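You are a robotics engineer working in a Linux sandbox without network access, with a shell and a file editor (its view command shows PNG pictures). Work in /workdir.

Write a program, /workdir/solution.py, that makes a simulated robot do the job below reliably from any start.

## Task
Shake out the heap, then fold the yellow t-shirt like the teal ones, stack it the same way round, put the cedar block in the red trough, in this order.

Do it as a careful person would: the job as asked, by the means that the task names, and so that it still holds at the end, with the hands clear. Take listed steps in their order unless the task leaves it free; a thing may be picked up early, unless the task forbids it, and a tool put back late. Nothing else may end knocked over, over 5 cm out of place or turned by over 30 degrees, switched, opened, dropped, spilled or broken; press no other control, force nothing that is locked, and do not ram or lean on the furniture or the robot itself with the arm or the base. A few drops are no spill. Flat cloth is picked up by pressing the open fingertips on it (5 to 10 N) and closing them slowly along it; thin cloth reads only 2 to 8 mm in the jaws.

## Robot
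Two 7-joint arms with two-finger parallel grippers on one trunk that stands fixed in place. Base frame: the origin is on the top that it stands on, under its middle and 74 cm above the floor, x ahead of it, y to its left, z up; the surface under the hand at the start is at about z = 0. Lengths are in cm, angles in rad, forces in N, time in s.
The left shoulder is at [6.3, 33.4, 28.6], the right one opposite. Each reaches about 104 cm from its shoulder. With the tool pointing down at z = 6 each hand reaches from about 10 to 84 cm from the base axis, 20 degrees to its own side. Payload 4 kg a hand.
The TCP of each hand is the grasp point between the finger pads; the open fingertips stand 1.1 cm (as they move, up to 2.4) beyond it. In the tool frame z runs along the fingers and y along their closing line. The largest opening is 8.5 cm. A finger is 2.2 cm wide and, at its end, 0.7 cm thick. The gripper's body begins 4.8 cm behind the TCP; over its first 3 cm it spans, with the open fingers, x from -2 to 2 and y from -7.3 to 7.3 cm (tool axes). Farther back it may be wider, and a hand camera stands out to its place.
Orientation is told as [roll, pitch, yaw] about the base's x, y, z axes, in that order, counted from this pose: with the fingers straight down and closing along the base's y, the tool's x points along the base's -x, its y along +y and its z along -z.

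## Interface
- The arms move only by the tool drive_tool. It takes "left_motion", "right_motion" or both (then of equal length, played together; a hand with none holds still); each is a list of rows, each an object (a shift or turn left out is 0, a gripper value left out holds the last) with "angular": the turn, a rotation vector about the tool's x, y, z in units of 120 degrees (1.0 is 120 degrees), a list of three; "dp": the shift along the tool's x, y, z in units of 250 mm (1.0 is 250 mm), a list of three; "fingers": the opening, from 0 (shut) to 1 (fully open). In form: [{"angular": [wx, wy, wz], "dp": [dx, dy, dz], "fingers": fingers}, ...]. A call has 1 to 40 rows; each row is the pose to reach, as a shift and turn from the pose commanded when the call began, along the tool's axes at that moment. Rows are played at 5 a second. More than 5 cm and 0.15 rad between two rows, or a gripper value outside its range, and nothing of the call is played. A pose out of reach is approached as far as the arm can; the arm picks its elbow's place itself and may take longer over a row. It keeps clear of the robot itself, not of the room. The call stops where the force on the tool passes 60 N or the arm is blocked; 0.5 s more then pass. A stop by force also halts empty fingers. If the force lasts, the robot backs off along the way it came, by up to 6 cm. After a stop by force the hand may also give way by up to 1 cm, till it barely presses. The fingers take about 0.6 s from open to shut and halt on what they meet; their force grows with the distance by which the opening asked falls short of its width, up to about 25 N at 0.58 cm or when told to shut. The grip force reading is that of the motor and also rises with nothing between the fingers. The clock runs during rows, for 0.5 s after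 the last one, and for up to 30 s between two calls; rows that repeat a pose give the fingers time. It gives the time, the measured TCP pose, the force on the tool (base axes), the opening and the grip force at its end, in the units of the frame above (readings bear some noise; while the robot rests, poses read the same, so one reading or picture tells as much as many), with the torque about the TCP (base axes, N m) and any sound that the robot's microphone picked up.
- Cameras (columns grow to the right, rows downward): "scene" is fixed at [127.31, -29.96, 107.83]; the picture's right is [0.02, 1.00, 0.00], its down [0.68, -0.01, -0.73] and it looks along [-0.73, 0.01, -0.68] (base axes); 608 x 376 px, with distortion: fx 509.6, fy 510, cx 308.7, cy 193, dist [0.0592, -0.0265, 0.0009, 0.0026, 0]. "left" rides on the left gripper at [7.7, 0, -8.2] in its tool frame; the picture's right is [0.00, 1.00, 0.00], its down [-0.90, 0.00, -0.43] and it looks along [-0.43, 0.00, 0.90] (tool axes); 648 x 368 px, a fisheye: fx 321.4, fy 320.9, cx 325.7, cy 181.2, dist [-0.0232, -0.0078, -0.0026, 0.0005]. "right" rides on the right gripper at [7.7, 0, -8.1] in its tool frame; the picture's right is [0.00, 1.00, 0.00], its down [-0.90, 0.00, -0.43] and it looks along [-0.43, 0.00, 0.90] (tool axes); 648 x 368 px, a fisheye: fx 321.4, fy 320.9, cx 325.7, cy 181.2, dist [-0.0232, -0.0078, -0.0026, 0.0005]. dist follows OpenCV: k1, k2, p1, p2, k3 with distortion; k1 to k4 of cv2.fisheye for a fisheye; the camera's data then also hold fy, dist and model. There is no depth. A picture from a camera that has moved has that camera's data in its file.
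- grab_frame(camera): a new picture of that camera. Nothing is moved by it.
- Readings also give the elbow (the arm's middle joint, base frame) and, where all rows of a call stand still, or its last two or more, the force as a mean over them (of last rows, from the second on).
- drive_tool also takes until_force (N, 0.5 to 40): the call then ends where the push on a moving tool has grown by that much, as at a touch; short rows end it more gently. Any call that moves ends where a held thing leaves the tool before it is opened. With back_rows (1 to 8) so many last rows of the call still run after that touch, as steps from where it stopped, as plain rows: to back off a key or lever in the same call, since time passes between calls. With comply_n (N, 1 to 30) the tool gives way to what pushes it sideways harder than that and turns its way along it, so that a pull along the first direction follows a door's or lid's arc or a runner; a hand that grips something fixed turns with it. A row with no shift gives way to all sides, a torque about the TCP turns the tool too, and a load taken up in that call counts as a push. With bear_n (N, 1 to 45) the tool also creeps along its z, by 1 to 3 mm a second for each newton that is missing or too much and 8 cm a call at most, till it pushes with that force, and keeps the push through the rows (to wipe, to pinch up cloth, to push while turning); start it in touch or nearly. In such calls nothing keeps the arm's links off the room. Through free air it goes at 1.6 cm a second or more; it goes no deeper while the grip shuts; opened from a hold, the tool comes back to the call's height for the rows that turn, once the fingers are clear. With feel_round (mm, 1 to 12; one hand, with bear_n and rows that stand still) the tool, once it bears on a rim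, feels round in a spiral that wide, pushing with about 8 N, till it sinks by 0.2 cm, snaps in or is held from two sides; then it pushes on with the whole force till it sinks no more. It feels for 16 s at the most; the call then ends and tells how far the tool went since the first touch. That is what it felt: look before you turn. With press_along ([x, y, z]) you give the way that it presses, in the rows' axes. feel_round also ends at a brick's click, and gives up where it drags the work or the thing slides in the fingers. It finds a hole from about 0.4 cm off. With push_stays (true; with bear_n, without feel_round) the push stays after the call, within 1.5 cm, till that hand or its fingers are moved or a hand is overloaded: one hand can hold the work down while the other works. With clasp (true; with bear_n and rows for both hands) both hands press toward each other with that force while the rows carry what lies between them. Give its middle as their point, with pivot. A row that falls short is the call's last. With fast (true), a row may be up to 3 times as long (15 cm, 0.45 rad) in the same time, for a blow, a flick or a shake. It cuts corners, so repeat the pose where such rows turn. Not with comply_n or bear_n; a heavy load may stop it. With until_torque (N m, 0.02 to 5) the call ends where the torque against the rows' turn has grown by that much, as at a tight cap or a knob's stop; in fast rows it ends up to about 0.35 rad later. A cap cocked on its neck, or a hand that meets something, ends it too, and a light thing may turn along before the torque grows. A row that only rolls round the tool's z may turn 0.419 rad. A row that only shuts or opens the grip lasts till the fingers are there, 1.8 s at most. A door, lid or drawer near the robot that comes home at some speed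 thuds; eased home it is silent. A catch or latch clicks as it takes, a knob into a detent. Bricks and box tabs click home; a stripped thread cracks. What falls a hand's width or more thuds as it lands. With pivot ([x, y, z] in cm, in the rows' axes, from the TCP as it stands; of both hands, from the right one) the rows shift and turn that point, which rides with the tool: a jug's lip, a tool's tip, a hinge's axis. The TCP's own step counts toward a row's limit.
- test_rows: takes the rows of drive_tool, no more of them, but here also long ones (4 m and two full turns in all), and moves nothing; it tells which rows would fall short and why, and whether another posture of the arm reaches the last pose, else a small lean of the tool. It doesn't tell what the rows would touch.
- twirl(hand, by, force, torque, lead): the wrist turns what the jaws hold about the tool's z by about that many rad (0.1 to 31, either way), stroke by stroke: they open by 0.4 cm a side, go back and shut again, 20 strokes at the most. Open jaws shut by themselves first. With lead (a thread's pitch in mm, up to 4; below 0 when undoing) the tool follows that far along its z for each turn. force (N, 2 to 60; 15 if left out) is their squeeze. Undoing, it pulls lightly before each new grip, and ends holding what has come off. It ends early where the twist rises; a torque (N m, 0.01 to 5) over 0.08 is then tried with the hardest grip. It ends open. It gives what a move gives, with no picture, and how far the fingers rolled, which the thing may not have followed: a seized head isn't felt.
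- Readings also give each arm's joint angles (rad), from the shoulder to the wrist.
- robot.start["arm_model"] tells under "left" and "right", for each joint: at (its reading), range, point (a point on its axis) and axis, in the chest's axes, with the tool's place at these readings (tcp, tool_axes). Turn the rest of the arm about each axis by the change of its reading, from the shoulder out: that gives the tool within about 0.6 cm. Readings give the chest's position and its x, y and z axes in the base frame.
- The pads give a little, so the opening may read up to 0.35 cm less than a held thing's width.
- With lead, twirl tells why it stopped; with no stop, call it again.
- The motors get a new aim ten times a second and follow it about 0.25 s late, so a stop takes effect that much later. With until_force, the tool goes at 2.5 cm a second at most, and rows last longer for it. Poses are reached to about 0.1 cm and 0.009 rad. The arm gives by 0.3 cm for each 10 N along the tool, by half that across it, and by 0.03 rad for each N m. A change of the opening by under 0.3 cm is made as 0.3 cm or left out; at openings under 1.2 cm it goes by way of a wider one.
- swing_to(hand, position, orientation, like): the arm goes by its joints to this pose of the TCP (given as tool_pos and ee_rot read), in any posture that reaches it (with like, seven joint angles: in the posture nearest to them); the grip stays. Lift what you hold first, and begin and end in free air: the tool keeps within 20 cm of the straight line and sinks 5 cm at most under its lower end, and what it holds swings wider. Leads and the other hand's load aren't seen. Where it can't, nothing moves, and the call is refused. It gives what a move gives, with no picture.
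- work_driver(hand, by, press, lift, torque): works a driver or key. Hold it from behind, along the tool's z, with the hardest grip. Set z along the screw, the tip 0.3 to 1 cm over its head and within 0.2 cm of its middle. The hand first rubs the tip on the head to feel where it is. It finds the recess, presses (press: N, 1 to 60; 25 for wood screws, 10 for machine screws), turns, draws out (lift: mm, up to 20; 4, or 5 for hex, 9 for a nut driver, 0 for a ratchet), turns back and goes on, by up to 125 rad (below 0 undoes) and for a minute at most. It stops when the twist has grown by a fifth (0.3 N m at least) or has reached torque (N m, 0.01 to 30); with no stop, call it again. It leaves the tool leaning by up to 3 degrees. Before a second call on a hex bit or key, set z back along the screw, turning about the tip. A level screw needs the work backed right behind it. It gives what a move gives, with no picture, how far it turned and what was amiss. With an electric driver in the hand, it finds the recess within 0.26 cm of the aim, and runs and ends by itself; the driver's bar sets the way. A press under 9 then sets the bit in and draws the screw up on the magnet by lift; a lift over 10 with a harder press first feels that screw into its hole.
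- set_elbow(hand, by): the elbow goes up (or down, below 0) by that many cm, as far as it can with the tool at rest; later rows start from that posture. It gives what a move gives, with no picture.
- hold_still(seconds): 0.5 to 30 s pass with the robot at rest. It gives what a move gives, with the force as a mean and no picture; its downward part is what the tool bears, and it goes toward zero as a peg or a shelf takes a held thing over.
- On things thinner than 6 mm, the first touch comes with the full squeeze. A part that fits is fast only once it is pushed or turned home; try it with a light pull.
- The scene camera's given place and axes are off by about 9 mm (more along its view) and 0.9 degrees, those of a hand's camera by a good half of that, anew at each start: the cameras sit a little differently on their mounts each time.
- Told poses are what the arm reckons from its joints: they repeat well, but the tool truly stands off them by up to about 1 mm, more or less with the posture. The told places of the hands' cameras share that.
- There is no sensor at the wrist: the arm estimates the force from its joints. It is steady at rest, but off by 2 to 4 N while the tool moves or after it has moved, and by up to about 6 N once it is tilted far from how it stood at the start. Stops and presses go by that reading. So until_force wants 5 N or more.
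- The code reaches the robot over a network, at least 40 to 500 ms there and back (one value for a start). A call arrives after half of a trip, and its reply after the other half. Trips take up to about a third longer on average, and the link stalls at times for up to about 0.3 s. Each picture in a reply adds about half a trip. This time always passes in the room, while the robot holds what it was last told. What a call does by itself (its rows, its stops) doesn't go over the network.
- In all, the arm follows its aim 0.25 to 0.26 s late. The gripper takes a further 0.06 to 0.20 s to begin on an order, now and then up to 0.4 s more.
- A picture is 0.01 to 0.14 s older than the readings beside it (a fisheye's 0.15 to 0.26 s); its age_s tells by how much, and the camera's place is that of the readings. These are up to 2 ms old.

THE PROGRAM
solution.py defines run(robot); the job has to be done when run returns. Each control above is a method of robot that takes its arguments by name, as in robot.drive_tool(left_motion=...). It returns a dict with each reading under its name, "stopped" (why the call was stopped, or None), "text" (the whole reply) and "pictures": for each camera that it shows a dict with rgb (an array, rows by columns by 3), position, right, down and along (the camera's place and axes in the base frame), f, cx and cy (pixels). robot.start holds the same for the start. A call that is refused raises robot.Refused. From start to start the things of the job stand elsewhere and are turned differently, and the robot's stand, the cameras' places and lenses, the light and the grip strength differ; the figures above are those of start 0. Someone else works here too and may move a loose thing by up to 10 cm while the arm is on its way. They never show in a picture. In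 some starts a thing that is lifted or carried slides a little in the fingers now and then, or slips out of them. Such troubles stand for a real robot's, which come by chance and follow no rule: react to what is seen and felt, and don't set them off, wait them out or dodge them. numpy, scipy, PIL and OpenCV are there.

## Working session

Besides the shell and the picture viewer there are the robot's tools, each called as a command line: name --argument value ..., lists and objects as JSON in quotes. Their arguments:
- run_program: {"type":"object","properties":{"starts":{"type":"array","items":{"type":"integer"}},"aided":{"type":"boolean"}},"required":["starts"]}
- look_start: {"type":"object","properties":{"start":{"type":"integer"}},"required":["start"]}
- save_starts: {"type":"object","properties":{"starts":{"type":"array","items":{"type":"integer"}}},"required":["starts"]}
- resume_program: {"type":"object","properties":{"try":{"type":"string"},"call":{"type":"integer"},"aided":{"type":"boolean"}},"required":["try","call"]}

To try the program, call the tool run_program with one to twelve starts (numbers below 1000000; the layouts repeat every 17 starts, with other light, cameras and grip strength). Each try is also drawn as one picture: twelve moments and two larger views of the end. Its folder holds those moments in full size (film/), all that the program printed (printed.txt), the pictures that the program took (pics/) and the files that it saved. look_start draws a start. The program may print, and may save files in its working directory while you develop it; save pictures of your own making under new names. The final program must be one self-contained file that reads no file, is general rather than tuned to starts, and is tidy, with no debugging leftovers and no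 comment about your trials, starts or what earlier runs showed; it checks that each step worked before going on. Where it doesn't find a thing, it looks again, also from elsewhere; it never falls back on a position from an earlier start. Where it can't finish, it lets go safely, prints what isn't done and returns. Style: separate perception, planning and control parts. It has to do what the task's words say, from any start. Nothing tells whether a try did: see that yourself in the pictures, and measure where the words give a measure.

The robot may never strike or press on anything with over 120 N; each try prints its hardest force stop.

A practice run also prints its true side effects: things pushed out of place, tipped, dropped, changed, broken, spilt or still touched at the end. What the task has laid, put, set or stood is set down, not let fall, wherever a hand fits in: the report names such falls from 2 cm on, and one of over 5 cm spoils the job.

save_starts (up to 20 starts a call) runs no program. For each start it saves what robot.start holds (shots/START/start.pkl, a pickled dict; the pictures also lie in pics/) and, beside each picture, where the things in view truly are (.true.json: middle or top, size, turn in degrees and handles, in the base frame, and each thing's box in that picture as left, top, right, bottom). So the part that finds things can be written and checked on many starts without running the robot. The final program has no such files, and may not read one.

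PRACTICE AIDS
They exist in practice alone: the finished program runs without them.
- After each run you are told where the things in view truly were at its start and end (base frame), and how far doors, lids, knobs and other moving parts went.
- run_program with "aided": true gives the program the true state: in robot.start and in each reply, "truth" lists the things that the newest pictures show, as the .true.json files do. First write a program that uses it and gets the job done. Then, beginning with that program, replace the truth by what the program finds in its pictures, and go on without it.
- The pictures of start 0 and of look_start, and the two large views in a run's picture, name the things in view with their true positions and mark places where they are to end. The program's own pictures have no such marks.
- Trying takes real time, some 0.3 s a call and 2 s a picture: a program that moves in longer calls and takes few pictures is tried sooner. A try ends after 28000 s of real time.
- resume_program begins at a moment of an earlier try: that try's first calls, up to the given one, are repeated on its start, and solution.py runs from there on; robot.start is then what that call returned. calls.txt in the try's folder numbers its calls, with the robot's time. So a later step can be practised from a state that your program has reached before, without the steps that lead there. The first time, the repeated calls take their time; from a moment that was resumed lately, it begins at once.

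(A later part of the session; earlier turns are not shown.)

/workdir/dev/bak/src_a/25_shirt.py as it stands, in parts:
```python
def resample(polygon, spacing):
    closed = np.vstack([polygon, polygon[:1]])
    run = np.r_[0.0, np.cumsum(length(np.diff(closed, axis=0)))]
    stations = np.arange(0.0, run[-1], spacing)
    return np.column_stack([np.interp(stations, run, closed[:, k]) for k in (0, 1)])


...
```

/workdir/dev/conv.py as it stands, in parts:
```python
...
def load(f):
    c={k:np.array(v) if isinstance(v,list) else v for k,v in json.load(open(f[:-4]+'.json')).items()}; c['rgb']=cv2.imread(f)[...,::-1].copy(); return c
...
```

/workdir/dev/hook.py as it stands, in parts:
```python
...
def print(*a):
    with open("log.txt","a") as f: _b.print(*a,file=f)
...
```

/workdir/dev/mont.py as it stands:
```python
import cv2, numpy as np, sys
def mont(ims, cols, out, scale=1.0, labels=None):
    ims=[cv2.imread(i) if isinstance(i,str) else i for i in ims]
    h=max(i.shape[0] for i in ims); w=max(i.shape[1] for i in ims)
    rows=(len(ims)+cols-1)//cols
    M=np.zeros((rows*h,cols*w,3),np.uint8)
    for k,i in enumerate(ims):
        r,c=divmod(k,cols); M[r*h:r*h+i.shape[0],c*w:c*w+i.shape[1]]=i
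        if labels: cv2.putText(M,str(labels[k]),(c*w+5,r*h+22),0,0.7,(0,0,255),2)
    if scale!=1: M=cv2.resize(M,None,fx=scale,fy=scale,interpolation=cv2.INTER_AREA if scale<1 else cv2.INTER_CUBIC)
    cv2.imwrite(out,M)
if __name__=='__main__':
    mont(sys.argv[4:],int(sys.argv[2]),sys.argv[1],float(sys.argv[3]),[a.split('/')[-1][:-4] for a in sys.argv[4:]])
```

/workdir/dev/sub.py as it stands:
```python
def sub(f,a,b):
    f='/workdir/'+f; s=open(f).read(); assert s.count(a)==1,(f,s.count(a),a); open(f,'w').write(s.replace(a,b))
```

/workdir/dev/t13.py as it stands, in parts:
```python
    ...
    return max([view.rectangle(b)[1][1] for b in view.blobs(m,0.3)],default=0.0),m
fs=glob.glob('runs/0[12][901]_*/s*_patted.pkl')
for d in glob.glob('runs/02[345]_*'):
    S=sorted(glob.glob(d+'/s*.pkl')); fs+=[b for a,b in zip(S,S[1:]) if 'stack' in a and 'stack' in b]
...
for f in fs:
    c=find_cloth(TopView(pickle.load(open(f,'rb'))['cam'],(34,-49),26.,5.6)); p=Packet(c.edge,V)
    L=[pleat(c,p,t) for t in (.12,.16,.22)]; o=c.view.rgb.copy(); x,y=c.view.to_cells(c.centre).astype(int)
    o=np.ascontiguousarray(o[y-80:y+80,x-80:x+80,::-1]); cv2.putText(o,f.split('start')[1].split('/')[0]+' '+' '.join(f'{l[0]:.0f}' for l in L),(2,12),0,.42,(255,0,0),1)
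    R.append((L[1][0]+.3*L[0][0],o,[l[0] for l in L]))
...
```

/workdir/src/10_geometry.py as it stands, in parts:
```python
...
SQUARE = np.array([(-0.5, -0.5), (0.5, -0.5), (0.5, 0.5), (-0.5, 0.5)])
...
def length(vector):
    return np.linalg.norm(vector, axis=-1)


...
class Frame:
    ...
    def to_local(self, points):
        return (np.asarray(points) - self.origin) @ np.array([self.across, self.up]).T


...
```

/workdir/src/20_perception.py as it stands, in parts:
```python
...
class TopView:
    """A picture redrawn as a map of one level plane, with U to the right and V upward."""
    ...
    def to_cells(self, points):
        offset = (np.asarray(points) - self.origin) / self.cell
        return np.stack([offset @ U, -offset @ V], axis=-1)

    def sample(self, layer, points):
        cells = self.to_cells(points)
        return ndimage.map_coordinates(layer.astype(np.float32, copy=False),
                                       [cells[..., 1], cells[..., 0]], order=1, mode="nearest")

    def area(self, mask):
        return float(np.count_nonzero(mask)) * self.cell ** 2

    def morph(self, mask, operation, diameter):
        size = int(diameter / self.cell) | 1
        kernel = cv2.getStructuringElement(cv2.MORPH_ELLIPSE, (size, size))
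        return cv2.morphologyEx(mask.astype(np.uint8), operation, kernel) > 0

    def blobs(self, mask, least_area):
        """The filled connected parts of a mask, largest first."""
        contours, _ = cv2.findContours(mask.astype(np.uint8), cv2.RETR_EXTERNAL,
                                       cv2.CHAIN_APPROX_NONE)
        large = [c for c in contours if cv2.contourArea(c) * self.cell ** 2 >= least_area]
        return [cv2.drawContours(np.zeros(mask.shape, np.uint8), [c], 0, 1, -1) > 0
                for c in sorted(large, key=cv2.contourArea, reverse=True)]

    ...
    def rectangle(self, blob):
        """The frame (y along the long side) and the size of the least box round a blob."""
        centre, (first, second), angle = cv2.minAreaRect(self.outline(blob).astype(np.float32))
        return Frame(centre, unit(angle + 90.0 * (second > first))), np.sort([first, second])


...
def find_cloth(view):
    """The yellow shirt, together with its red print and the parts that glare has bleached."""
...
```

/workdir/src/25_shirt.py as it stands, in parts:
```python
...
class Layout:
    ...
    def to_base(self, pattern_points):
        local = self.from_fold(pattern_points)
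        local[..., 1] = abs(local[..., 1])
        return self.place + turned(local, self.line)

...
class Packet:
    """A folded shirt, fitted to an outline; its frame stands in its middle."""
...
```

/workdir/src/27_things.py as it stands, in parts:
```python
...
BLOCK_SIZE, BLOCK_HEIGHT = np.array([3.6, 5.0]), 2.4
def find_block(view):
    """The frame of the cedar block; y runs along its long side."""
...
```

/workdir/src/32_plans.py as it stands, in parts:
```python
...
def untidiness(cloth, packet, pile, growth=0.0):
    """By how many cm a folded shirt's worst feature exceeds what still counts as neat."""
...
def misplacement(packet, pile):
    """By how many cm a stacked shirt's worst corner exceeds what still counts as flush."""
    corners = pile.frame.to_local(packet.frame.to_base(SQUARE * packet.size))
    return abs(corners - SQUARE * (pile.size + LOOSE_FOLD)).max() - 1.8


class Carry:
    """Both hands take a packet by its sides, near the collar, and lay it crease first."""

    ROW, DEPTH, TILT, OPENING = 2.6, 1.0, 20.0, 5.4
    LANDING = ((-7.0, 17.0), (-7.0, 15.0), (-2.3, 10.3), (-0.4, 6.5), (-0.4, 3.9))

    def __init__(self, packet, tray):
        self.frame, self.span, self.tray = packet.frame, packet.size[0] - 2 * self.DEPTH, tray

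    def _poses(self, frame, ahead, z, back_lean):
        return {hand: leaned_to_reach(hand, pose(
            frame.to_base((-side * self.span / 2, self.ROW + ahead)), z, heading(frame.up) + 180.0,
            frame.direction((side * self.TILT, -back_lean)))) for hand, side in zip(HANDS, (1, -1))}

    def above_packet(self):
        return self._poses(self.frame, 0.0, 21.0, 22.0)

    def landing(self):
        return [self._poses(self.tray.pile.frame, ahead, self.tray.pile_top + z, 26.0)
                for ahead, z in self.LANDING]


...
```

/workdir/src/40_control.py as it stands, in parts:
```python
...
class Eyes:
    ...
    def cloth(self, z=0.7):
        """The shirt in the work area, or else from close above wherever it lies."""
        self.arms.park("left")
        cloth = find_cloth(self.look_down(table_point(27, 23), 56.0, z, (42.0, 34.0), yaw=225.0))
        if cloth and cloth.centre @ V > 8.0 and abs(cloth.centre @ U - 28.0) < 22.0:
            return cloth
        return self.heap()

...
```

```bash
cd /workdir; cat src/40_control.py src/45_moves.py
```

```text
# ======================================================================================
# Control: arms and cameras
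# ======================================================================================

class StepFailed(Exception):
    """A step did not have the effect that it was meant to have."""


class Leg:
    """One straight stretch of a move: goal poses and openings by hand."""

    def __init__(self, poses=None, openings=None, rows=1):
        self.poses, self.openings, self.rows = poses or {}, openings or {}, rows


class Arms:
    """Moves in the base frame, on top of the robot's tool-frame rows."""

    PARKED = {"left": pose((30, 44), 32, 190), "right": pose((46, -42), 32, 170)}

    def __init__(self, robot):
        self.robot, self.reading = robot, robot.start
        self.yaw = {h: heading(self.position(h)[:2] - SHOULDER[h]) + 180.0 for h in HANDS}

    def position(self, hand):
        return np.array(self.reading[hand + "_tool_pos"], float)

    def axes(self, hand):
        return Rotation.from_euler("xyz", self.reading[hand + "_ee_rot"]).as_matrix() @ FINGERS_DOWN

    def opening(self, hand):
        return self.reading[hand + "_opening"]

    def span(self):
        return length(self.position("left") - self.position("right"))

    def pose(self, hand):
        axes = self.axes(hand)
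        lean = normed(axes[:2, 2]) * np.degrees(np.arccos(np.clip(-axes[2, 2], -1, 1)))
        yaw = heading((lean_matrix(lean).T @ axes @ FINGERS_DOWN)[:, 0])
        return np.r_[self.position(hand), nearest_turn(yaw, self.yaw[hand]), lean]

    def poses(self, hands):
        return {hand: self.pose(hand) for hand in hands}

    def _paths(self, legs, step, turn):
        hands = [h for h in HANDS if any(h in leg.poses or h in leg.openings for leg in legs)]
        now, paths = self.poses(hands), {hand: [] for hand in hands}
        for leg in legs:
            change = {h: leg.poses.get(h, now[h]) - now[h] for h in hands}
            need = [max(length(c[:3]) / step, (abs(c[3]) + length(c[4:])) / turn)
                    for c in change.values()]
            count = max(leg.rows, int(np.ceil(max(need))))
            for h in hands:
                paths[h] += [(now[h] + change[h] * (k + 1) / count, leg.openings.get(h))
                             for k in range(count)]
                now[h] = now[h] + change[h]
        return paths

    def _rows(self, hand, path):
        origin, to_tool, rows = self.position(hand), self.axes(hand).T, []
        for goal, opening in path:
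            turn = Rotation.from_matrix(to_tool @ tool_axes(goal)).as_rotvec(degrees=True)
            row = {"dp": (to_tool @ (goal[:3] - origin) / 25.0).tolist(),
                   "angular": (turn / 120.0).tolist()}
            if opening is not None:
                row["fingers"] = float(np.clip(opening / FULL_OPENING, 0.0, 1.0))
            rows.append(row)
        return rows

    def drive(self, *legs, step=4.5, slack=3.0, **options):
        """Plays the legs. Fails where a hand ends off its goal, unless a touch is to end it."""
        pace = 3 if options.get("fast") else 1
        paths = self._paths(legs, step * pace, 7.5 * pace)
        for hand, path in paths.items():
            if max(overstep(goal) for goal, _ in path) > max(overstep(self.pose(hand)), 0.0) + 1.0:
                raise StepFailed("a move would come too near the furniture")
        for first in range(0, len(next(iter(paths.values()))), 40):
            part = {hand: path[first:first + 40] for hand, path in paths.items()}
            try:
                self.reading = self.robot.drive_tool(
                    **{h + "_motion": self._rows(h, path) for h, path in part.items()}, **options)
            except self.robot.Refused as refusal:
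                raise StepFailed(f"a move was refused: {refusal}") from None
            self.yaw.update({h: path[-1][0][3] for h, path in part.items()})
            if "until_force" in options and self.reading["stopped"]:
                return
            off = max(length(path[-1][0][:3] - self.position(h)) for h, path in part.items())
            if off > slack:
                raise StepFailed(self.reading["stopped"] or "a hand fell short of its goal")

    def travel(self, hand, goal, elbow_out=0.0):
        """Takes a hand through free air to a pose, with the elbow up or so many rad outward."""
        if length(self.pose(hand) - goal) < 1.0:
            return
        bearing = heading(goal[:2] - SHOULDER[hand])
        side = 1.0 if hand == "left" else -1.0
        like = [-side * np.radians(bearing) - elbow_out, 0.5, -elbow_out, 1.5, 0.0, 1.1,
                side * np.radians(np.clip(180.0 + bearing - goal[3], -170.0, 170.0))]
        orientation = Rotation.from_matrix(tool_axes(goal) @ FINGERS_DOWN).as_euler("xyz")
        try:
            self.reading = self.robot.swing_to(hand=hand, position=goal[:3].tolist(),
                                               orientation=orientation.tolist(),
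                                               like=[float(q) for q in like])
            self.yaw[hand] = goal[3]
        except self.robot.Refused:
            self.drive(Leg({hand: goal}))
        if length(self.position(hand) - goal[:3]) > 2.0:
            raise StepFailed("a hand did not arrive")

    def park(self, hand):
        self.travel(hand, self.PARKED[hand])

    def set_opening(self, hands, opening):
        if any(abs(self.opening(hand) - opening) > 0.4 for hand in hands):
            self.drive(Leg(openings=dict.fromkeys(hands, opening)))

    def holds_cloth(self, hand):
        return 0.08 < self.opening(hand) < 2.2

    def check_hold(self, hands):
        if not all(self.holds_cloth(hand) for hand in hands):
            raise StepFailed("the cloth is not in the fingers")

    def pinch(self, goals, opening, surface=0.7, force=7.0, slides=None):
        """Presses the open fingertips on the cloth and closes them, sliding so far meanwhile."""
        spread = dict.fromkeys(goals, opening)
        touch = surface + tip_reach(opening)
        self.drive(*(Leg({h: at_height(goal, z) for h, goal in goals.items()}, spread)
                     for z in (touch + 5.0, touch + 1.5, touch)))
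        here, closing = self.poses(goals), []
        widths = np.linspace(opening, 0.0, int(round(opening / 0.8)) + 1)[1:]
        for row, width in enumerate([*widths, 0.0, 0.0]):
            # The slight turn keeps a row from waiting for the fingers.
            closing.append(Leg({h: shifted(here[h], np.r_[
                (1.0 - width / opening) * (slides[h] if slides else np.zeros(2)), 0, 0.6 * (-1) ** row])
                for h in goals}, dict.fromkeys(goals, width)))
        self.drive(Leg(openings=spread, rows=2), *closing, bear_n=force, slack=5.0)

    def release(self, hands, opening=3.2, wipe=(), margin=0.0):
        """Opens the fingers, strokes them so far over the cloth, and lifts them clear."""
        wiped = {h: kept_clear(shifted(p, wipe), margin) for h, p in self.poses(hands).items()}
        backed = {h: kept_clear(shifted(p, -4.0 * tool_axes(p)[:, 2]), margin) for h, p in wiped.items()}
        raised = {h: leaned_to_reach(h, at_height(p, max(20.0, p[2]))) for h, p in backed.items()}
        self.drive(Leg(openings=dict.fromkeys(hands, opening)), Leg(wiped, rows=3), Leg(backed, rows=2),
                   Leg(raised), slack=10.0)


class Eyes:
    """Takes the pictures. The right hand's camera does the measuring."""

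    # Yaw, lean and the landmark's place in the tool frame, for finding the camera's mount.
    SIGHTS = ((150, (10, -6), (0, 0, 34)), (60, (0, 0), (2, -14, 20)), (15, (0, -18), (0, 0, 13)),
              (70, (-20, 0), (-2, 8, 16)), (150, (0, 0), (-2, 16, 28)), (150, (0, 0), (2, -16, 20)),
              (230, (10, 18), (0, 0, 12)), (240, (-6, 12), (-2, 16, 34)), (295, (-14, 10), (1, 0, 24)))

    def __init__(self, arms):
        self.arms, self.mount = arms, np.zeros(6)

    def view(self, camera, centre, half_size, z):
        picture = self.arms.robot.grab_frame(camera=camera)["pictures"][camera]
        return TopView(remounted(picture, self.mount) if camera == "right" else picture,
                       centre, half_size, z)

    def look_down(self, target, height, z, half_size=26.0, hand="right", yaw=None):
        """The top view from a hand's camera straight above a target."""
        yaw = easy_yaw(hand, target) if yaw is None else yaw
        self.arms.travel(hand, leaned_to_reach(hand, view_pose(target, height, yaw, -18.0 * unit(yaw))))
        self.arms.set_opening([hand], FULL_OPENING)
        return self.view(hand, target, half_size, z)

    def search(self, find, z):
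        """Looks over the whole table, from one place after another, and yields what is found."""
        for target in (None, table_point(30, 24), table_point(64, 0), table_point(62, 28)):
            found = find(self.view("scene", table_point(40, 13), (48, 40), z) if target is None
                         else self.look_down(target, 50.0, z, 38.0))
            if found is not None:
                yield found

    def calibrate(self, near):
        """Finds the right camera's mount from the pile's print; gives that print's place."""
        landmark, sightings = np.r_[near, 4.5], []
        for yaw, lean, in_tool in self.SIGHTS:
            sight = pose((0, 0), 0, yaw, lean)
            sight[:3] = landmark - tool_axes(sight) @ in_tool
            if possible("right", sight):
                self.arms.travel("right", sight)
                view = self.view("right", landmark[:2], 22.0, landmark[2])
                place = find_pile_print(view)
                if place is not None:
                    landmark = np.r_[place, landmark[2]]
                    sightings.append((view.camera, landmark))
        if len(sightings) >= 6:
            mount, landmark, misfit = fit_mount(sightings)
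            if misfit < 1.0:
                self.mount = mount
                return landmark
        return None

    def tray(self, near, pile_top):
        for turn in (0, 60, -60):
            view = self.look_down(near + 4.0 * V, 46.0, pile_top - 0.8, 30.0,
                                  yaw=easy_yaw("right", near) + turn)
            outline, mark = find_pile(view), find_pile_print(view)
            trough = find_trough(TopView(view.camera, near, 34.0, 1.1))
            if mark is not None and trough:
                return Tray(Packet(outline, outline.mean(axis=0) - mark), pile_top, *trough)
        raise StepFailed("the pile and the trough are not in view")

    def trough(self, tray):
        """The tray, with its trough measured anew from straight above if all of it shows."""
        found = find_trough(self.look_down(tray.trough.origin, 34.0, 0.5, 20.0, yaw=tray.trough_yaw()))
        return Tray(tray.pile, tray.pile_top, *found) if found else tray

    def block(self, last_seen):
        """The block from close above, and the clutter round it."""
        searched = (rough.origin for rough in self.search(find_block, BLOCK_HEIGHT / 2))
        for place in chain(last_seen, searched):
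            for turn in (0, 70, -70):
                yaw = easy_yaw("right", place) + turn
                view = self.look_down(place, 30.0, BLOCK_HEIGHT, 18.0, yaw=yaw)
                block = find_block(view)
                if block and length(block.origin - place) < 4.0:
                    return block, find_clutter(view)
                place = block.origin if block else place
        raise StepFailed("the cedar block is not in view")

    def cloth(self, z=0.7):
        """The shirt in the work area, or else from close above wherever it lies."""
        self.arms.park("left")
        cloth = find_cloth(self.look_down(table_point(27, 23), 56.0, z, (42.0, 34.0), yaw=225.0))
        if cloth and cloth.centre @ V > 8.0 and abs(cloth.centre @ U - 28.0) < 22.0:
            return cloth
        return self.heap()

    def heap(self):
        for rough in self.search(find_cloth, 3.0):
            hand = "left" if rough.centre @ U < 40.0 else "right"
            self.arms.park(OTHER[hand])
            yaw = 180.0 if rough.centre[0] < 25.0 else easy_yaw(hand, rough.centre)
            hover = pose(rough.centre + [max(21.0 - rough.centre[0], 0.0), 2.0], 30.0, yaw)
            self.arms.travel(hand, leaned_to_reach(hand, hover))
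            self.arms.set_opening([hand], FULL_OPENING)
            cloth = find_cloth(self.view(hand, rough.centre, 28.0, 1.5))
            if cloth:
                return cloth
        raise StepFailed("the yellow shirt is not in view")


# ======================================================================================
# Control: carrying out the plans
# ======================================================================================

def take(arms, pinch, opening=3.2, slide=0.0):
    """Pinches the cloth; a hand that comes up empty tries again, deeper in."""
    for hand in HANDS:
        if hand not in pinch.poses:
            arms.park(hand)
    for hand in sorted(pinch.poses, reverse=True):
        arms.travel(hand, at_height(pinch.poses[hand], 18.0), elbow_swing(hand, pinch.poses))
    hands = list(pinch.poses)
    for deeper in (0.0, 0.8, 1.8):
        arms.pinch({h: shifted(pinch.poses[h], deeper * pinch.grips[h].inward) for h in hands},
                   opening, slides={h: slide * pinch.grips[h].inward for h in hands})
        hands = [hand for hand in hands if not arms.holds_cloth(hand)]
        if not hands:
            return
        arms.drive(Leg({h: at_height(p, 8.0) for h, p in arms.poses(hands).items()}))
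    raise StepFailed("the pinch caught no cloth")


def take_from_tray(arms, above, surface):
    arms.park("left")
    arms.travel("right", above)
    arms.pinch({"right": above}, 4.8, surface=surface)
    arms.drive(Leg({"right": at_height(above, 40.0)}))
    arms.check_hold(["right"])


def shake_and_lay(arms, hand):
    """Lets the shirt hang from one hand, shakes it and draws it out along the table."""
    way, here = ONE_HAND_WAY[hand], arms.pose(hand)
    top, *descent = [leaned_to_reach(hand, pose(xy, z, easy_yaw(hand, xy))) for xy, z, _ in way.stations]
    lifted = shifted(at_height(here, max(26.0, here[2])), 6.0 * normed(WORK_MIDDLE - here[:2]))
    arms.drive(Leg({hand: lifted}), Leg({hand: top}))
    arms.check_hold([hand])
    shake(arms, {hand: top}, {hand: shifted(top, np.r_[10.0 * way.direction, -2.0])}, 3)
    arms.drive(*(Leg({hand: goal}) for goal in descent))
    arms.release([hand], 4.0)


def shake(arms, here, there, times):
    arms.drive(*[Leg(poses) for poses in (there, there, here, here)] * times, fast=True, slack=6.0)
    arms.check_hold(here)


def spread_out(arms, spread, tray):
    """Lifts the shirt in both hands, pulls it taut, shakes it and lays it down."""
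    take(arms, spread.pinch)
    bar, way = Bar(arms.poses(HANDS)), spread.way
    height, span = way.drop + 5.0, bar.span
    arms.drive(*(Leg(bar.poses(bar.middle + (WORK_MIDDLE - bar.middle) * t,
                               12.0 + (height - 12.0) * t ** 0.7,
                               bar.heading + (way.bar_heading - bar.heading) * t))
                 for t in np.linspace(0, 1, 5)))
    arms.check_hold(HANDS)
    if spread.widest:
        arms.drive(Leg(bar.poses(WORK_MIDDLE, height, way.bar_heading, spread.widest)),
                   until_force=5, step=1.0)
        span = max(span, arms.span() - 1.6)
    taut = bar.poses(WORK_MIDDLE, height, way.bar_heading, span)
    arms.drive(Leg(taut))
    swung = bar.poses(WORK_MIDDLE - 9.0 * way.direction, height - 3.0, way.bar_heading, span)
    shake(arms, taut, swung, 2)
    descent = way.free_poses(bar, span, tray)
    if descent is None:
        raise StepFailed("there is no room to lay the shirt down")
    arms.drive(*(Leg(poses) for poses in descent))
    arms.release(HANDS)


def fold_over(arms, fold):
    if fold is None:
        raise StepFailed("the edge to be folded is out of reach")
    take(arms, fold.pinch, fold.style.opening, fold.style.opening / 2)
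    arms.drive(*(Leg(fold.poses(progress)) for progress in np.linspace(0.1, 1.0, 10)), step=3.0)
    arms.release(HANDS, 2.5, fold.style.wipe * fold.direction)


def take_packet(arms, carry, thickness):
    """Pinches both sides of the packet, and lets go again unless each hand holds so much."""
    above = carry.above_packet()
    arms.travel("right", above["right"], elbow_out=0.8)
    arms.travel("left", above["left"])
    arms.pinch(above, carry.OPENING, surface=1.4, force=8.0)
    if min(arms.opening(hand) for hand in HANDS) < thickness:
        arms.release(HANDS, carry.OPENING)
        return False
    carry.span = arms.span() - 0.8
    return True


def lay_on_pile(arms, carry):
    above_pile, *descent = carry.landing()
    for poses in (carry.above_packet(), above_pile):
        arms.drive(Leg(poses), step=3.0)
        arms.check_hold(HANDS)
    arms.drive(*(Leg(poses) for poses in descent), step=1.5, slack=1.5)
    arms.release(HANDS, carry.OPENING)
    arms.drive(Leg({"left": pose(WORK_MIDDLE, 30.0, arms.pose("left")[3])}))
    arms.park("left")


def pat(arms, pats):
    arms.travel("right", at_height(pats[0], 16.0))
    arms.drive(*(Leg({"right": shifted(goal, (0.0, 0.0, lift))}, {"right": FULL_OPENING})
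                 for goal in pats for lift in (5.2, 0.0, 0.0, 5.2)), step=1.8)


def let_go(arms):
    """After a failed step: lays down what the hands still hold and lifts them clear."""
    holding = [h for h in HANDS if arms.holds_cloth(h) and arms.position(h)[2] > 6.0]
    for hand in HANDS:
        if hand not in holding[-1:]:
            arms.release([hand], max(arms.opening(hand), 4.0), margin=4.0)
    for hand in holding[-1:]:
        arms.park(OTHER[hand])
        shake_and_lay(arms, hand)


def move_block(arms, grasp, width, way):
    """From just above the block: grips it, carries it along a way and sets it down."""
    def check_grip():
        if not BLOCK_HEIGHT - 0.4 < arms.opening("right") < width + 0.7:
            raise StepFailed("the block is not in the fingers")

    try:
        arms.drive(Leg({"right": grasp}), until_force=10, step=1.0)
        if arms.position("right")[2] > grasp[2] + 0.8:
            raise StepFailed("the fingers met something beside the block")
        arms.drive(Leg(openings={"right": 0.0}))
        check_grip()
        arms.drive(*(Leg({"right": goal}) for goal in way), step=2.5)
        check_grip()
    finally:
        here = arms.pose("right")
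        if here[2] > grasp[2] + 3.0 and arms.opening("right") > 1.5:
            arms.drive(Leg({"right": at_height(here, grasp[2])}), until_force=8, step=0.5)
        arms.release(["right"], width + 2.4)
```

```bash
cd /workdir; cat src/50_task.py; cat dev/final.sh dev/conv.py dev/o.py dev/sub.py
```

```text
# ======================================================================================
# The job
# ======================================================================================

class Job:
    """The steps of the task; each looks at its result before the next one begins."""

    def __init__(self, robot):
        self.arms = Arms(robot)
        self.eyes, self.tray = Eyes(self.arms), None
        self.moves_left = 110

    def study_tray(self):
        """Finds the pile, calibrates the camera on it and measures the tray."""
        for outline in self.eyes.search(find_pile, 4.0):
            landmark = self.eyes.calibrate(outline.mean(axis=0))
            if landmark is not None:
                self.tray = self.eyes.tray(landmark[:2], landmark[2])
                return
        raise StepFailed("the teal pile is not in view")

    def recover(self, failure):
        print("A step failed:", failure)
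        for _ in range(2):
            with suppress(StepFailed):
                return let_go(self.arms)
        self.arms.release(HANDS, 4.0)

    def hang(self, cloth, direction):
        """Shakes the shirt out by a tip; gives the direction in which its lowest tip now lies."""
        pinch, hand = plan_hang(cloth, self.tray, direction), "right"
        if pinch:
            hand, = pinch.poses
            take(self.arms, pinch, 3.4)
        elif self.tray.region.outside([cloth.centre])[0] < 3.0:
            take_from_tray(self.arms, *plan_lift_from_tray(cloth, self.tray))
        else:
            raise StepFailed("no edge of the shirt is in reach")
        shake_and_lay(self.arms, hand)
        return -ONE_HAND_WAY[hand].direction

    def lay_flat(self, cloth):
        """Shakes and spreads the shirt till it lies flat, face down, where it can be folded."""
        last, tail, hangs, spreads = None, None, 0, 0
        while self.moves_left > 0:
            self.moves_left -= 1
            cloth = cloth or self.eyes.cloth()
            layout, spread = recognise(cloth), None
            shirt = layout and foldable_frame(cloth, layout, self.tray, spreads)
            if shirt:
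                return cloth, shirt
            if layout and spreads < (9 if cloth.area > FLAT_AREA else 4):
                plans = (plan_hold(cloth, layout, self.tray, name)
                         for name in holds_to_try(cloth, layout, last))
                spread = next(filter(None, plans), None)
            if not spread and hangs >= (2 if np.ptp(cloth.edge @ U) > 41.0 else 3):
                spread = plan_stretch(cloth, self.tray)
            try:
                if spread:
                    last, tail, hangs, spreads = spread.name, -spread.way.direction, 0, spreads + 1
                    spread_out(self.arms, spread, self.tray)
                else:
                    last, hangs, spreads = None, hangs + 1, 0
                    inward = 0.3 * normed(WORK_MIDDLE - cloth.centre)
                    tail = self.hang(cloth, inward if tail is None else tail)
            except StepFailed as failure:
                self.recover(failure)
                tail, hangs = unit(137.0 * self.moves_left), 0
            cloth = None
        raise StepFailed("the shirt does not come to lie flat")

    def fold(self, cloth, shirt):
        """Folds both sides in and the collar end over the hem."""
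        for side in (1, -1):
            fold_over(self.arms, plan_side_fold(cloth, shirt, self.tray, side))
            cloth = self.eyes.cloth()
            if not side_is_folded(cloth, shirt, side):
                raise StepFailed("a side fold is crooked")
        fold_over(self.arms, plan_cross_fold(cloth, Packet(cloth.edge, shirt.up), self.tray))

    def stack(self, collar, allowance):
        """Lays the folded shirt on the pile, provided that it is neat."""
        self.tray = self.eyes.tray(self.tray.pile.frame.origin, self.tray.pile_top)
        for thickness in (0.5, 0.42, 0.3):
            cloth = self.eyes.cloth(1.5)
            packet = Packet(cloth.edge, collar)
            if untidiness(cloth, packet, self.tray.pile, PAT_SPREAD) > allowance:
                raise StepFailed("the fold is not neat")
            carry = Carry(packet, self.tray)
            if take_packet(self.arms, carry, thickness):
                return lay_on_pile(self.arms, carry)
        raise StepFailed("the pinch does not catch the folded shirt")

    def check_stack(self, allowance):
        """The stacked shirt, if one of two looks shows it neat and flush with the pile."""
        pile = self.tray.pile
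        for turn in (0, 70):
            cloth = find_cloth(self.eyes.look_down(pile.frame.origin, 42.0, self.tray.pile_top + 1.2,
                                                   yaw=easy_yaw("right", pile.frame.origin) + turn))
            packet = cloth and Packet(cloth.edge, pile.frame.up)
            if packet and max(untidiness(cloth, packet, pile), misplacement(packet, pile)) <= allowance:
                return packet
        raise StepFailed("the shirt does not lie neatly on the pile")

    def tidy_shirt(self):
        """Shakes out, folds and stacks the shirt; begins anew where the result is not neat."""
        self.study_tray()
        heap = self.eyes.heap()
        for allowance in (0.0, 0.0, 0.0, 0.1, 0.2, 0.4, 0.6):
            (cloth, shirt), heap = self.lay_flat(heap), None
            try:
                self.fold(cloth, shirt)
                self.stack(-shirt.up, allowance + 0.2)
                pat(self.arms, plan_pats(self.check_stack(allowance + 1.0), self.tray))
                self.check_stack(allowance)
                return
            except StepFailed as failure:
                self.recover(failure)
        raise StepFailed("no fold came out neat")

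    def fetch_block(self, block, clutter):
        grasp, width = plan_block_grasp(block, clutter, self.tray)
        self.arms.travel("right", at_height(grasp, 15.0))
        self.arms.drive(Leg({"right": at_height(grasp, 6.5)}, {"right": width + 2.4}, rows=3))
        again = find_block(self.eyes.view("right", block.origin, 14.0, 0.75 * BLOCK_HEIGHT))
        if again and length(again.origin - block.origin) > 1.5:
            raise StepFailed("the block has been moved")
        move_block(self.arms, grasp, width, plan_block_way(grasp, self.tray))

    def put_block(self):
        """Fetches the block till it is seen lying in the trough."""
        self.tray, last_seen = self.eyes.trough(self.tray), []
        for tries_left in range(8, -1, -1):
            block, clutter = self.eyes.block(last_seen)
            if lies_in_trough(block, self.tray):
                return
            if not tries_left:
                raise StepFailed("the block does not get into the trough")
            try:
                self.fetch_block(block, clutter)
            except StepFailed as failure:
                print("A step failed:", failure)
            last_seen = [self.arms.position("right")[:2]]

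    def withdraw(self):
        for hand in HANDS:
            with suppress(StepFailed):
                self.arms.park(hand)


def run(robot):
    job = Job(robot)
    to_do = [(job.tidy_shirt, "shaking out, folding and stacking the yellow t-shirt"),
             (job.put_block, "putting the cedar block in the red trough")]
    try:
        while to_do:
            to_do[0][0]()
            del to_do[0]
    except (StepFailed, robot.Refused, ValueError, cv2.error) as failure:
        with suppress(StepFailed):
            job.recover(failure)
        print("Not done:", "; ".join(name for _, name in to_do))
    job.withdraw()
#!/bin/bash
cd /workdir; python3 - <<'P'
import glob
open('solution.py','w').write("\n\n\n".join(open(f).read().strip('\n') for f in sorted(glob.glob('src/[1-5]*.py')))+"\n")
P
python3 -c "import solution" ; python3 -m pyflakes solution.py 2>/dev/null; wc -l solution.py; awk 'length>108' solution.py | wc -l; md5sum solution.py; date
# un-hooked run -> pkl shots + measures
import sys,pickle,glob,os,json
from multiprocessing import Pool
for f in sorted(glob.glob('/workdir/src/[123]*.py')): exec(open(f).read())
r=lambda x:str(np.round(x,1).tolist()).replace(' ','')
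def load(f):
    c={k:np.array(v) if isinstance(v,list) else v for k,v in json.load(open(f[:-4]+'.json')).items()}; c['rgb']=cv2.imread(f)[...,::-1].copy(); return c
def one(d):
    cams=[load(f) for f in sorted(glob.glob(d+'/pics/*_right.png'),key=lambda f:int(f.split('/')[-1].split('_')[0]))[1:]]
    lm=np.array([32,-50,4.5]); S=[]
    for c in cams[:9]:
        p=find_pile_print(TopView(c,lm[:2],22.,4.5))
        if p is not None: lm=np.r_[p,4.5]; S.append((c,lm))
    mount,lm,_=fit_mount(S); out=[]; prev=''; n=0; near=lm[:2]; last=''
    for k,c in enumerate(cams[9:],10):
        z=round(c['position'][2]); c=remounted(c,mount); tag='x'
        if z==46:
            v=TopView(c,near+4*V,30.,lm[2]-.8); o,m=find_pile(v),find_pile_print(v); tag='tray'
            if m is not None: pile=Packet(o,o.mean(0)-m)
        elif z in(56,42):
            tag='flat' if z==56 else 'stack'
            C=find_cloth(TopView(c,table_point(27,23),(42,34),1.5) if z==56 else TopView(c,pile.frame.origin,26.,lm[2]+1.2))
            if z==42 or (prev in('tray','packet') and k>12 and C and C.area<480 and (prev=='tray' or C.print_place is not None and np.ptp(C.edge,axis=0).max()<28)):
                tag='packet' if z==56 else 'stack'
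                P=Packet(C.edge,HEMWARD if z==56 else pile.frame.up); u=untidiness(C,P,pile,PAT_SPREAD if z==56 else 0)
                so=(abs(P.frame.to_local(C.edge))-P.size/2).max(); pr=C.print_place is not None and r(P.frame.to_local(C.print_place)-(0,P.size[1]/2-11.6))
                if n: out.append(f'({n})'); n=0
                mp=misplacement(P,pile) if z==42 else -9
                last=f" o{r(so)} r{r(P.ragged)} p{pr}"+(f" m{r(mp)}{r(pile.frame.to_local(P.frame.origin))} {r(heading(P.frame.up)-heading(pile.frame.up))}d" if z==42 else '')
                out.append(f"{'T' if z==56 else 'S'}{k}{r(P.size)}"+(f"!{r(u)}"+last if max(u,mp)>0 else ''))
                if z==42: L=pile.frame.to_local(C.edge); last+=f" box{r(np.ptp(L,axis=0))}"
            else: n+=1
        prev=tag; pickle.dump({'cam':c,'truth':None},open(f'{d}/s{k:03d}_right_{tag}.pkl','wb'))
    return d.split('start')[-1]+': '+' '.join(out)+' |'+last
cv2.setNumThreads(1)
for l in Pool(2).map(one,sys.argv[1:]): print(l)
# ortho montage of saved shots:  o.py cols scale files...   (env RAW=1: raw pictures; WIN=u,v,hu,hv; Z; FIT=1)
import sys,pickle,glob,os,time; sys.path.insert(0,'/workdir/dev')
from mont import mont
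for f in sorted(glob.glob('/workdir/src/[123]*.py')): exec(open(f).read())
ims=[];ls=[]; W=[float(v) for v in os.environ.get('WIN','29,23,31,27').split(',')]; sc=float(sys.argv[2])
for f in sys.argv[3:]:
    if f=='-': ims.append(np.zeros_like(ims[0])); continue
    if not os.path.exists(f): continue
    d=pickle.load(open(f,'rb')); c=d['cam']; lab=''
    if c['model']!='fisheye' or 'raw' in f or os.environ.get('RAW'): o=cv2.resize(c['rgb'],None,fx=sc,fy=sc,interpolation=cv2.INTER_AREA if sc<1 else cv2.INTER_CUBIC)
    else:
        tv=TopView(c,table_point(*W[:2]),W[2:],float(os.environ.get('Z',.8)),.15/sc); o=tv.rgb; px=lambda p:tuple(int(round(v)) for v in tv.to_cells(np.array(p[:2])))
        for u in range(-10,90,10):
            for v in range(-30,56,10): cv2.circle(o,px(table_point(u,v)),1 if u*v==0 else 0,(0,0,255),-1)
        if os.environ.get('FIT'):
            C=find_cloth(TopView(c,table_point(30,21),(42,34),.8)); Ls=fit_layouts(C) if C else []
            if Ls:
                cv2.polylines(o,[np.array([px(p) for p in Ls[0].to_base(PATTERN_EDGE)])],True,(0,90,255),1); lab=f' c{Ls[0].cost(C):.2f} a{C.area:.0f}'
        for t in d['truth'] or []:
            if t['name'].startswith('yellow'):
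                for k,p in zip('hHSsn',t['own_corners']+[t['neck']]):
                    cv2.circle(o,px(p),1,(255,0,255),-1); cv2.putText(o,k,px(p),0,.42,(160,0,255),1)
        if os.path.exists(f[:-4]+'.txt'):
            for l in open(f[:-4]+'.txt'): cv2.circle(o,px([float(x) for x in l.split()[:2]]),4,(255,0,0),1)
    o=np.ascontiguousarray(o[...,::-1]); cv2.putText(o,f.split('/')[-2].split('start')[-1][:9]+' '+f.split('/')[-1][1:-4].replace('_right','').replace('_left','')+lab,(2,12),0,.42,(0,0,0),1); ims.append(o)
mont(ims,int(sys.argv[1]),os.environ.get('OUT','/workdir/dev/m0.png'))
def sub(f,a,b):
    f='/workdir/'+f; s=open(f).read(); assert s.count(a)==1,(f,s.count(a),a); open(f,'w').write(s.replace(a,b))
```

```bash
cd /workdir; python3 - <<'P'
s=open('dev/t13.py').read()
s=s.replace("26.,5.6)); p=Packet(c.edge,V)","26.,5.6))\n    if not c: continue\n    p=Packet(c.edge,V)")
open('dev/t13.py','w').write(s)
P
python3 dev/t13.py
```

```text
98 [[4.4, 2.8, 0.0], [6.7, 4.5, 2.6], [10.6, 6.5, 4.0]]
```

View /workdir/dev/m0.png

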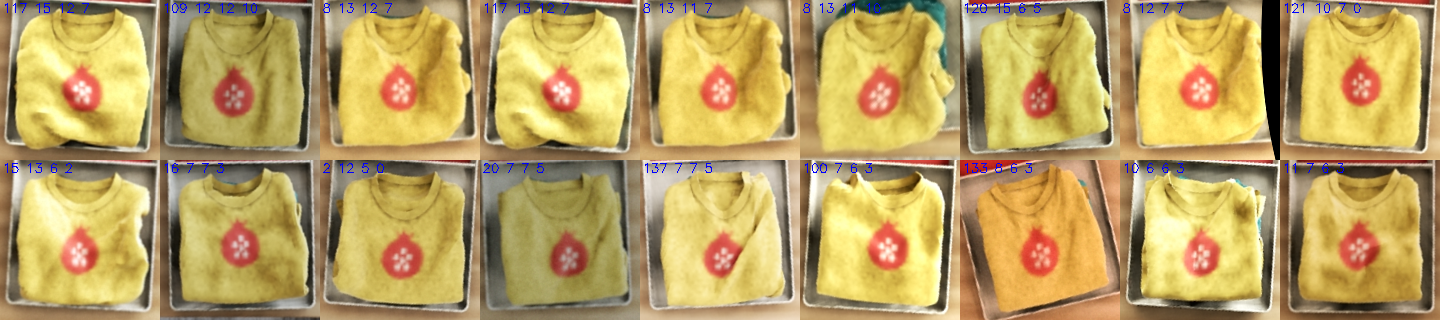

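```bash
cd /workdir; cat > dev/t14.py <<'P'
import sys,pickle,glob,os; sys.path.insert(0,'/workdir/dev')
from mont import mont
for f in sorted(glob.glob('/workdir/src/[123]*.py')): exec(open(f).read())
def pleat(cloth,packet,th):
    view=cloth.view
    shade=np.log(view.rgb[...,:2].mean(axis=2)+4.0)
    groove=ndimage.gaussian_laplace(shade,0.25/view.cell)/view.cell**2
    plain=view.morph(cloth.mask,cv2.MORPH_ERODE,3.0)&~view.morph(cloth.printed,cv2.MORPH_DILATE,1.4)
    plain&=length(packet.frame.to_local(view.xy)-(0,packet.size[1]/2))>7.0
    m=plain&(groove>th)
    return max([view.rectangle(b)[1][1] for b in view.blobs(m,0.2)],default=0.0),m
fs=glob.glob('runs/0[12][901]_*/s*_patted.pkl')
for d in glob.glob('runs/02[345]_*'):
    S=sorted(glob.glob(d+'/s*.pkl')); fs+=[b for a,b in zip(S,S[1:]) if 'stack' in a and 'stack' in b]
R=[]
for f in fs:
    c=find_cloth(TopView(pickle.load(open(f,'rb'))['cam'],(34,-49),26.,5.6))
    if not c: continue
    p=Packet(c.edge,V)
    L=[pleat(c,p,t) for t in (.15,.25,.35)]; o=c.view.rgb.copy(); x,y=c.view.to_cells(c.centre).astype(int); a=c.view.area(c.printed)
    o=np.ascontiguousarray(o[y-80:y+80,x-80:x+80,::-1]); cv2.putText(o,f.split('start')[1].split('/')[0]+' '+' '.join(f'{l[0]:.0f}' for l in L)+f' a{a:.1f}',(2,12),0,.42,(255,0,0),1)
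    R.append((L[1][0]+.3*L[0][0],o,[l[0] for l in L],a))
R.sort(key=lambda r:-r[0]); print(len(R),np.round(np.percentile([r[2] for r in R],[50,75,90],axis=0),1).tolist())
print(np.round(sorted(r[3] for r in R),1))
mont([r[1] for r in R[:9]]+[r[1] for r in sorted(R,key=lambda r:r[3])[:9]],9,'dev/m0.png')
P
python3 dev/t14.py
```

```text
98 [[4.4, 3.0, 2.5], [6.0, 4.2, 3.2], [8.5, 6.7, 5.1]]
[ 0.   0.   9.9 15.8 23.2 23.7 24.4 24.5 24.6 24.6 24.7 24.9 25.  25.2
 25.2 25.3 25.4 25.6 25.6 25.6 25.7 25.8 26.  26.  26.1 26.1 26.1 26.2
 26.2 26.2 26.3 26.5 26.6 26.6 26.6 26.7 26.7 26.7 26.7 26.7 26.8 26.8
 26.8 26.8 26.8 26.9 26.9 26.9 26.9 26.9 27.  27.  27.  27.  27.1 27.2
 27.2 27.2 27.4 27.4 27.4 27.5 27.6 27.6 27.6 27.7 27.7 27.7 27.7 27.7
 27.7 27.9 28.1 28.1 28.1 28.2 28.2 28.3 28.3 28.3 28.4 28.4 28.4 28.4
 28.5 28.5 28.7 28.8 28.9 28.9 28.9 29.  29.1 29.1 29.2 29.2 29.3 30.5]
```

View /workdir/dev/m0.png

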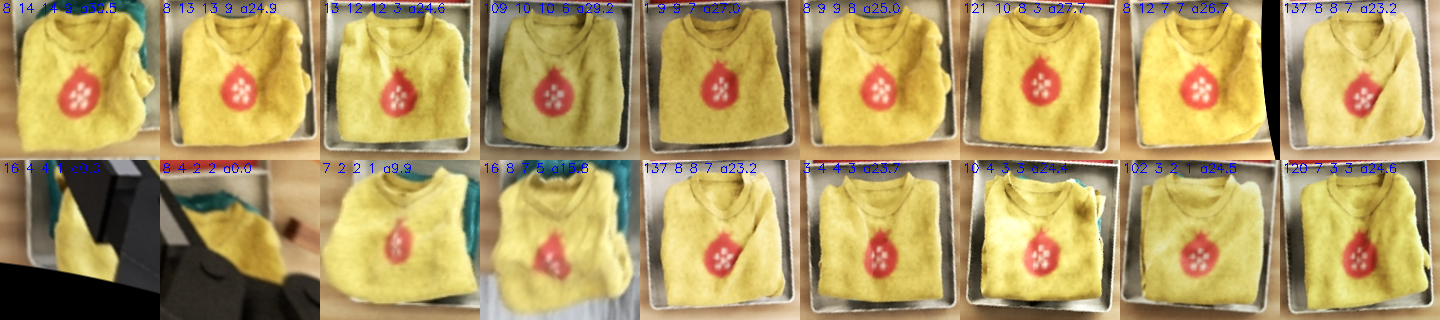

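```bash
cd /workdir; ls runs/025_start137/*.pkl | tail -14; cat > dev/t15.py <<'P'
import sys,pickle,glob,os; sys.path.insert(0,'/workdir/dev')
from mont import mont
for f in sorted(glob.glob('/workdir/src/[123]*.py')): exec(open(f).read())
def pleat(cloth,packet,th):
    view=cloth.view
    shade=np.log(view.rgb[...,:2].mean(axis=2)+4.0)
    groove=ndimage.gaussian_laplace(shade,0.25/view.cell)/view.cell**2
    plain=view.morph(cloth.mask,cv2.MORPH_ERODE,3.0)&~view.morph(cloth.printed,cv2.MORPH_DILATE,1.4)
    plain&=length(packet.frame.to_local(view.xy)-(0,packet.size[1]/2))>7.0
    m=plain&(groove>th)
    return max([view.rectangle(b)[1][1] for b in view.blobs(m,0.2)],default=0.0),m
fs=[]
for d in glob.glob('runs/02[1345]_*'):
    S=sorted(glob.glob(d+'/s*.pkl')); fs+=[b for a,b in zip(S,S[1:]) if ('stack' in a and 'stack' in b) or 'patted' in b]
R=[]
for f in fs:
    cam=pickle.load(open(f,'rb'))['cam']
    if abs(cam['position'][2]-42)>1: continue
    c=find_cloth(TopView(cam,(34,-49),26.,5.6))
    if not c: continue
    p=Packet(c.edge,V)
    L=[pleat(c,p,t) for t in (.3,.35,.45)]; o=c.view.rgb.copy(); o[L[1][1]]=(0,0,255); x,y=c.view.to_cells(c.centre).astype(int); a=c.view.area(c.printed)
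    o=np.ascontiguousarray(o[y-80:y+80,x-80:x+80,::-1]); cv2.putText(o,f.split('start')[1].split('/')[0]+' '+' '.join(f'{l[0]:.1f}' for l in L),(2,12),0,.42,(255,0,0),1)
    R.append((L[1][0],o,[l[0] for l in L],a))
R.sort(key=lambda r:-r[0]); print(len(R),np.round([r[0] for r in R],1))
mont([r[1] for r in R[:18]],9,'dev/m0.png')
P
python3 dev/t15.py
```

```text
runs/025_start137/s015_right_flat.pkl
runs/025_start137/s016_right_flat.pkl
runs/025_start137/s017_right_flat.pkl
runs/025_start137/s018_right_flat.pkl
runs/025_start137/s019_right_flat.pkl
runs/025_start137/s020_right_flat.pkl
runs/025_start137/s021_right_tray.pkl
runs/025_start137/s022_right_packet.pkl
runs/025_start137/s023_right_stack.pkl
runs/025_start137/s024_right_stack.pkl
runs/025_start137/s025_right_x.pkl
runs/025_start137/s026_right_x.pkl
runs/025_start137/s027_right_x.pkl
runs/025_start137/s028_right_x.pkl
60 [7.1 4.7 3.9 3.7 3.4 3.4 3.4 3.2 3.  3.  3.  2.9 2.9 2.8 2.8 2.8 2.8 2.7
 2.7 2.6 2.6 2.5 2.5 2.4 2.4 2.3 2.3 2.2 2.1 2.1 1.9 1.8 1.8 1.8 1.8 1.8
 1.7 1.6 1.6 1.6 1.6 1.5 1.5 1.5 1.5 1.4 1.4 1.4 1.4 1.2 1.1 1.1 0.8 0.8
 0.8 0.7 0.6 0.6 0.6 0. ]
```

View /workdir/dev/m0.png

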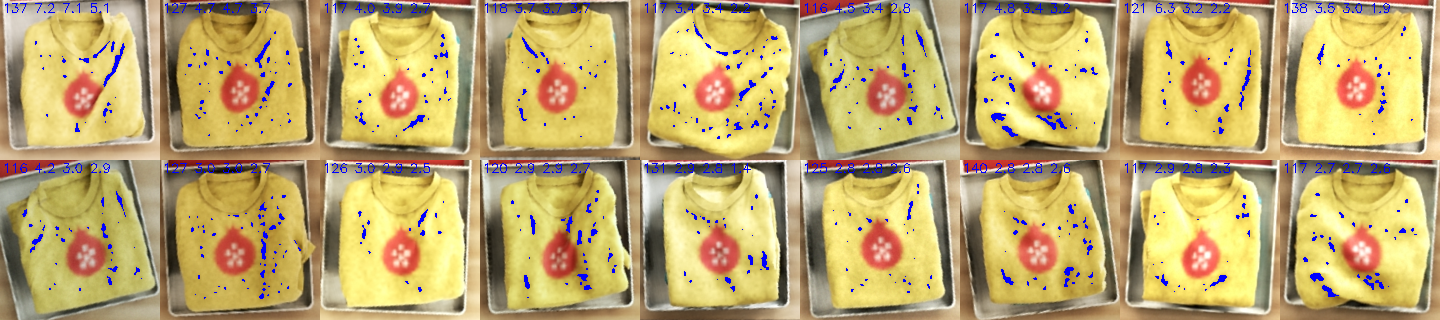

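```bash
cd /workdir; python3 - <<'P'
import sys; sys.path.insert(0,'dev')
from sub import sub
open('src/25_shirt.py','a').write('''

def longest_pleat(cloth, packet):
    """The length of the longest thin shadow on a folded shirt, away from its collar and print."""
    view = cloth.view
    shade = np.log(view.rgb[..., :2].mean(axis=2) + 4.0)
    groove = ndimage.gaussian_laplace(shade, 0.25 / view.cell) > 0.35 * view.cell ** 2
    groove &= view.morph(cloth.mask, cv2.MORPH_ERODE, 3.0)
    groove &= ~view.morph(cloth.printed, cv2.MORPH_DILATE, 1.4)
    groove &= length(view.xy - packet.frame.to_base((0.0, packet.size[1] / 2))) > 7.0
    return max((view.rectangle(blob)[1][1] for blob in view.blobs(groove, 0.2)), default=0.0)
''')
s=open('src/25_shirt.py').read().replace('\n\n\n\n\ndef longest','\n\n\ndef longest').replace('\n\n\n\ndef longest','\n\n\ndef longest'); open('src/25_shirt.py','w').write(s)
sub('src/32_plans.py','''class Carry:''','''def stack_fault(cloth, packet, pile):
    """The worst fault of the stacked shirt: its shape, its place on the pile, or a pleat on top."""
    return max(untidiness(cloth, packet, pile), misplacement(packet, pile),
               0.2 * (longest_pleat(cloth, packet) - 5.3))


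class Carry:''')
sub('src/50_task.py','''max(untidiness(cloth, packet, pile), misplacement(packet, pile)) <= allowance''','''stack_fault(cloth, packet, pile) <= allowance''')
sub('src/50_task.py','shows it neat and flush with the pile','shows it neat, smooth and flush with the pile')
P
cat > dev/t16.py <<'P'
import sys,pickle,glob,os; sys.path.insert(0,'/workdir/dev')
from mont import mont
for f in sorted(glob.glob('/workdir/src/[123]*.py')): exec(open(f).read())
R=[]
for f in sorted(glob.glob('runs/02[1345]_*/s*.pkl')):
    if 'flat' in f or 'packet' in f: continue
    cam=pickle.load(open(f,'rb'))['cam']
    if cam['model']!='fisheye': continue
    z=round(cam['position'][2])
    if z not in (30,50,34,46,42): continue
    v=TopView(cam,cam['position'][:2],18. if z==30 else 38.,BLOCK_HEIGHT if z==30 else 1.2)
    b=find_block(v)
    if not b: continue
    orange = v.lit & (v.redness > 0.17) & (v.warmth > 0.32)
    ring=v.sample(orange,resample(b.to_base(SQUARE*(BLOCK_SIZE+3.0)),0.5)).mean()
    w=TopView(cam,b.origin,9.,BLOCK_HEIGHT); o=np.ascontiguousarray(w.rgb[...,::-1]); cv2.putText(o,f.split('start')[1].split('/')[0]+f' z{z} {ring:.2f}',(2,12),0,.42,(255,0,0),1)
    R.append((ring,o))
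R.sort(key=lambda r:-r[0]); print(len(R),np.round([r[0] for r in R[:40]],2)); mont([r[1] for r in R[:24]],12,'dev/m0.png')
P
python3 dev/t16.py
```

```text
92 [0.07 0.06 0.03 0.02 0.02 0.01 0.01 0.01 0.   0.   0.   0.   0.   0.
 0.   0.   0.   0.   0.   0.   0.   0.   0.   0.   0.   0.   0.   0.
 0.   0.   0.   0.   0.   0.   0.   0.   0.   0.   0.   0.  ]
```

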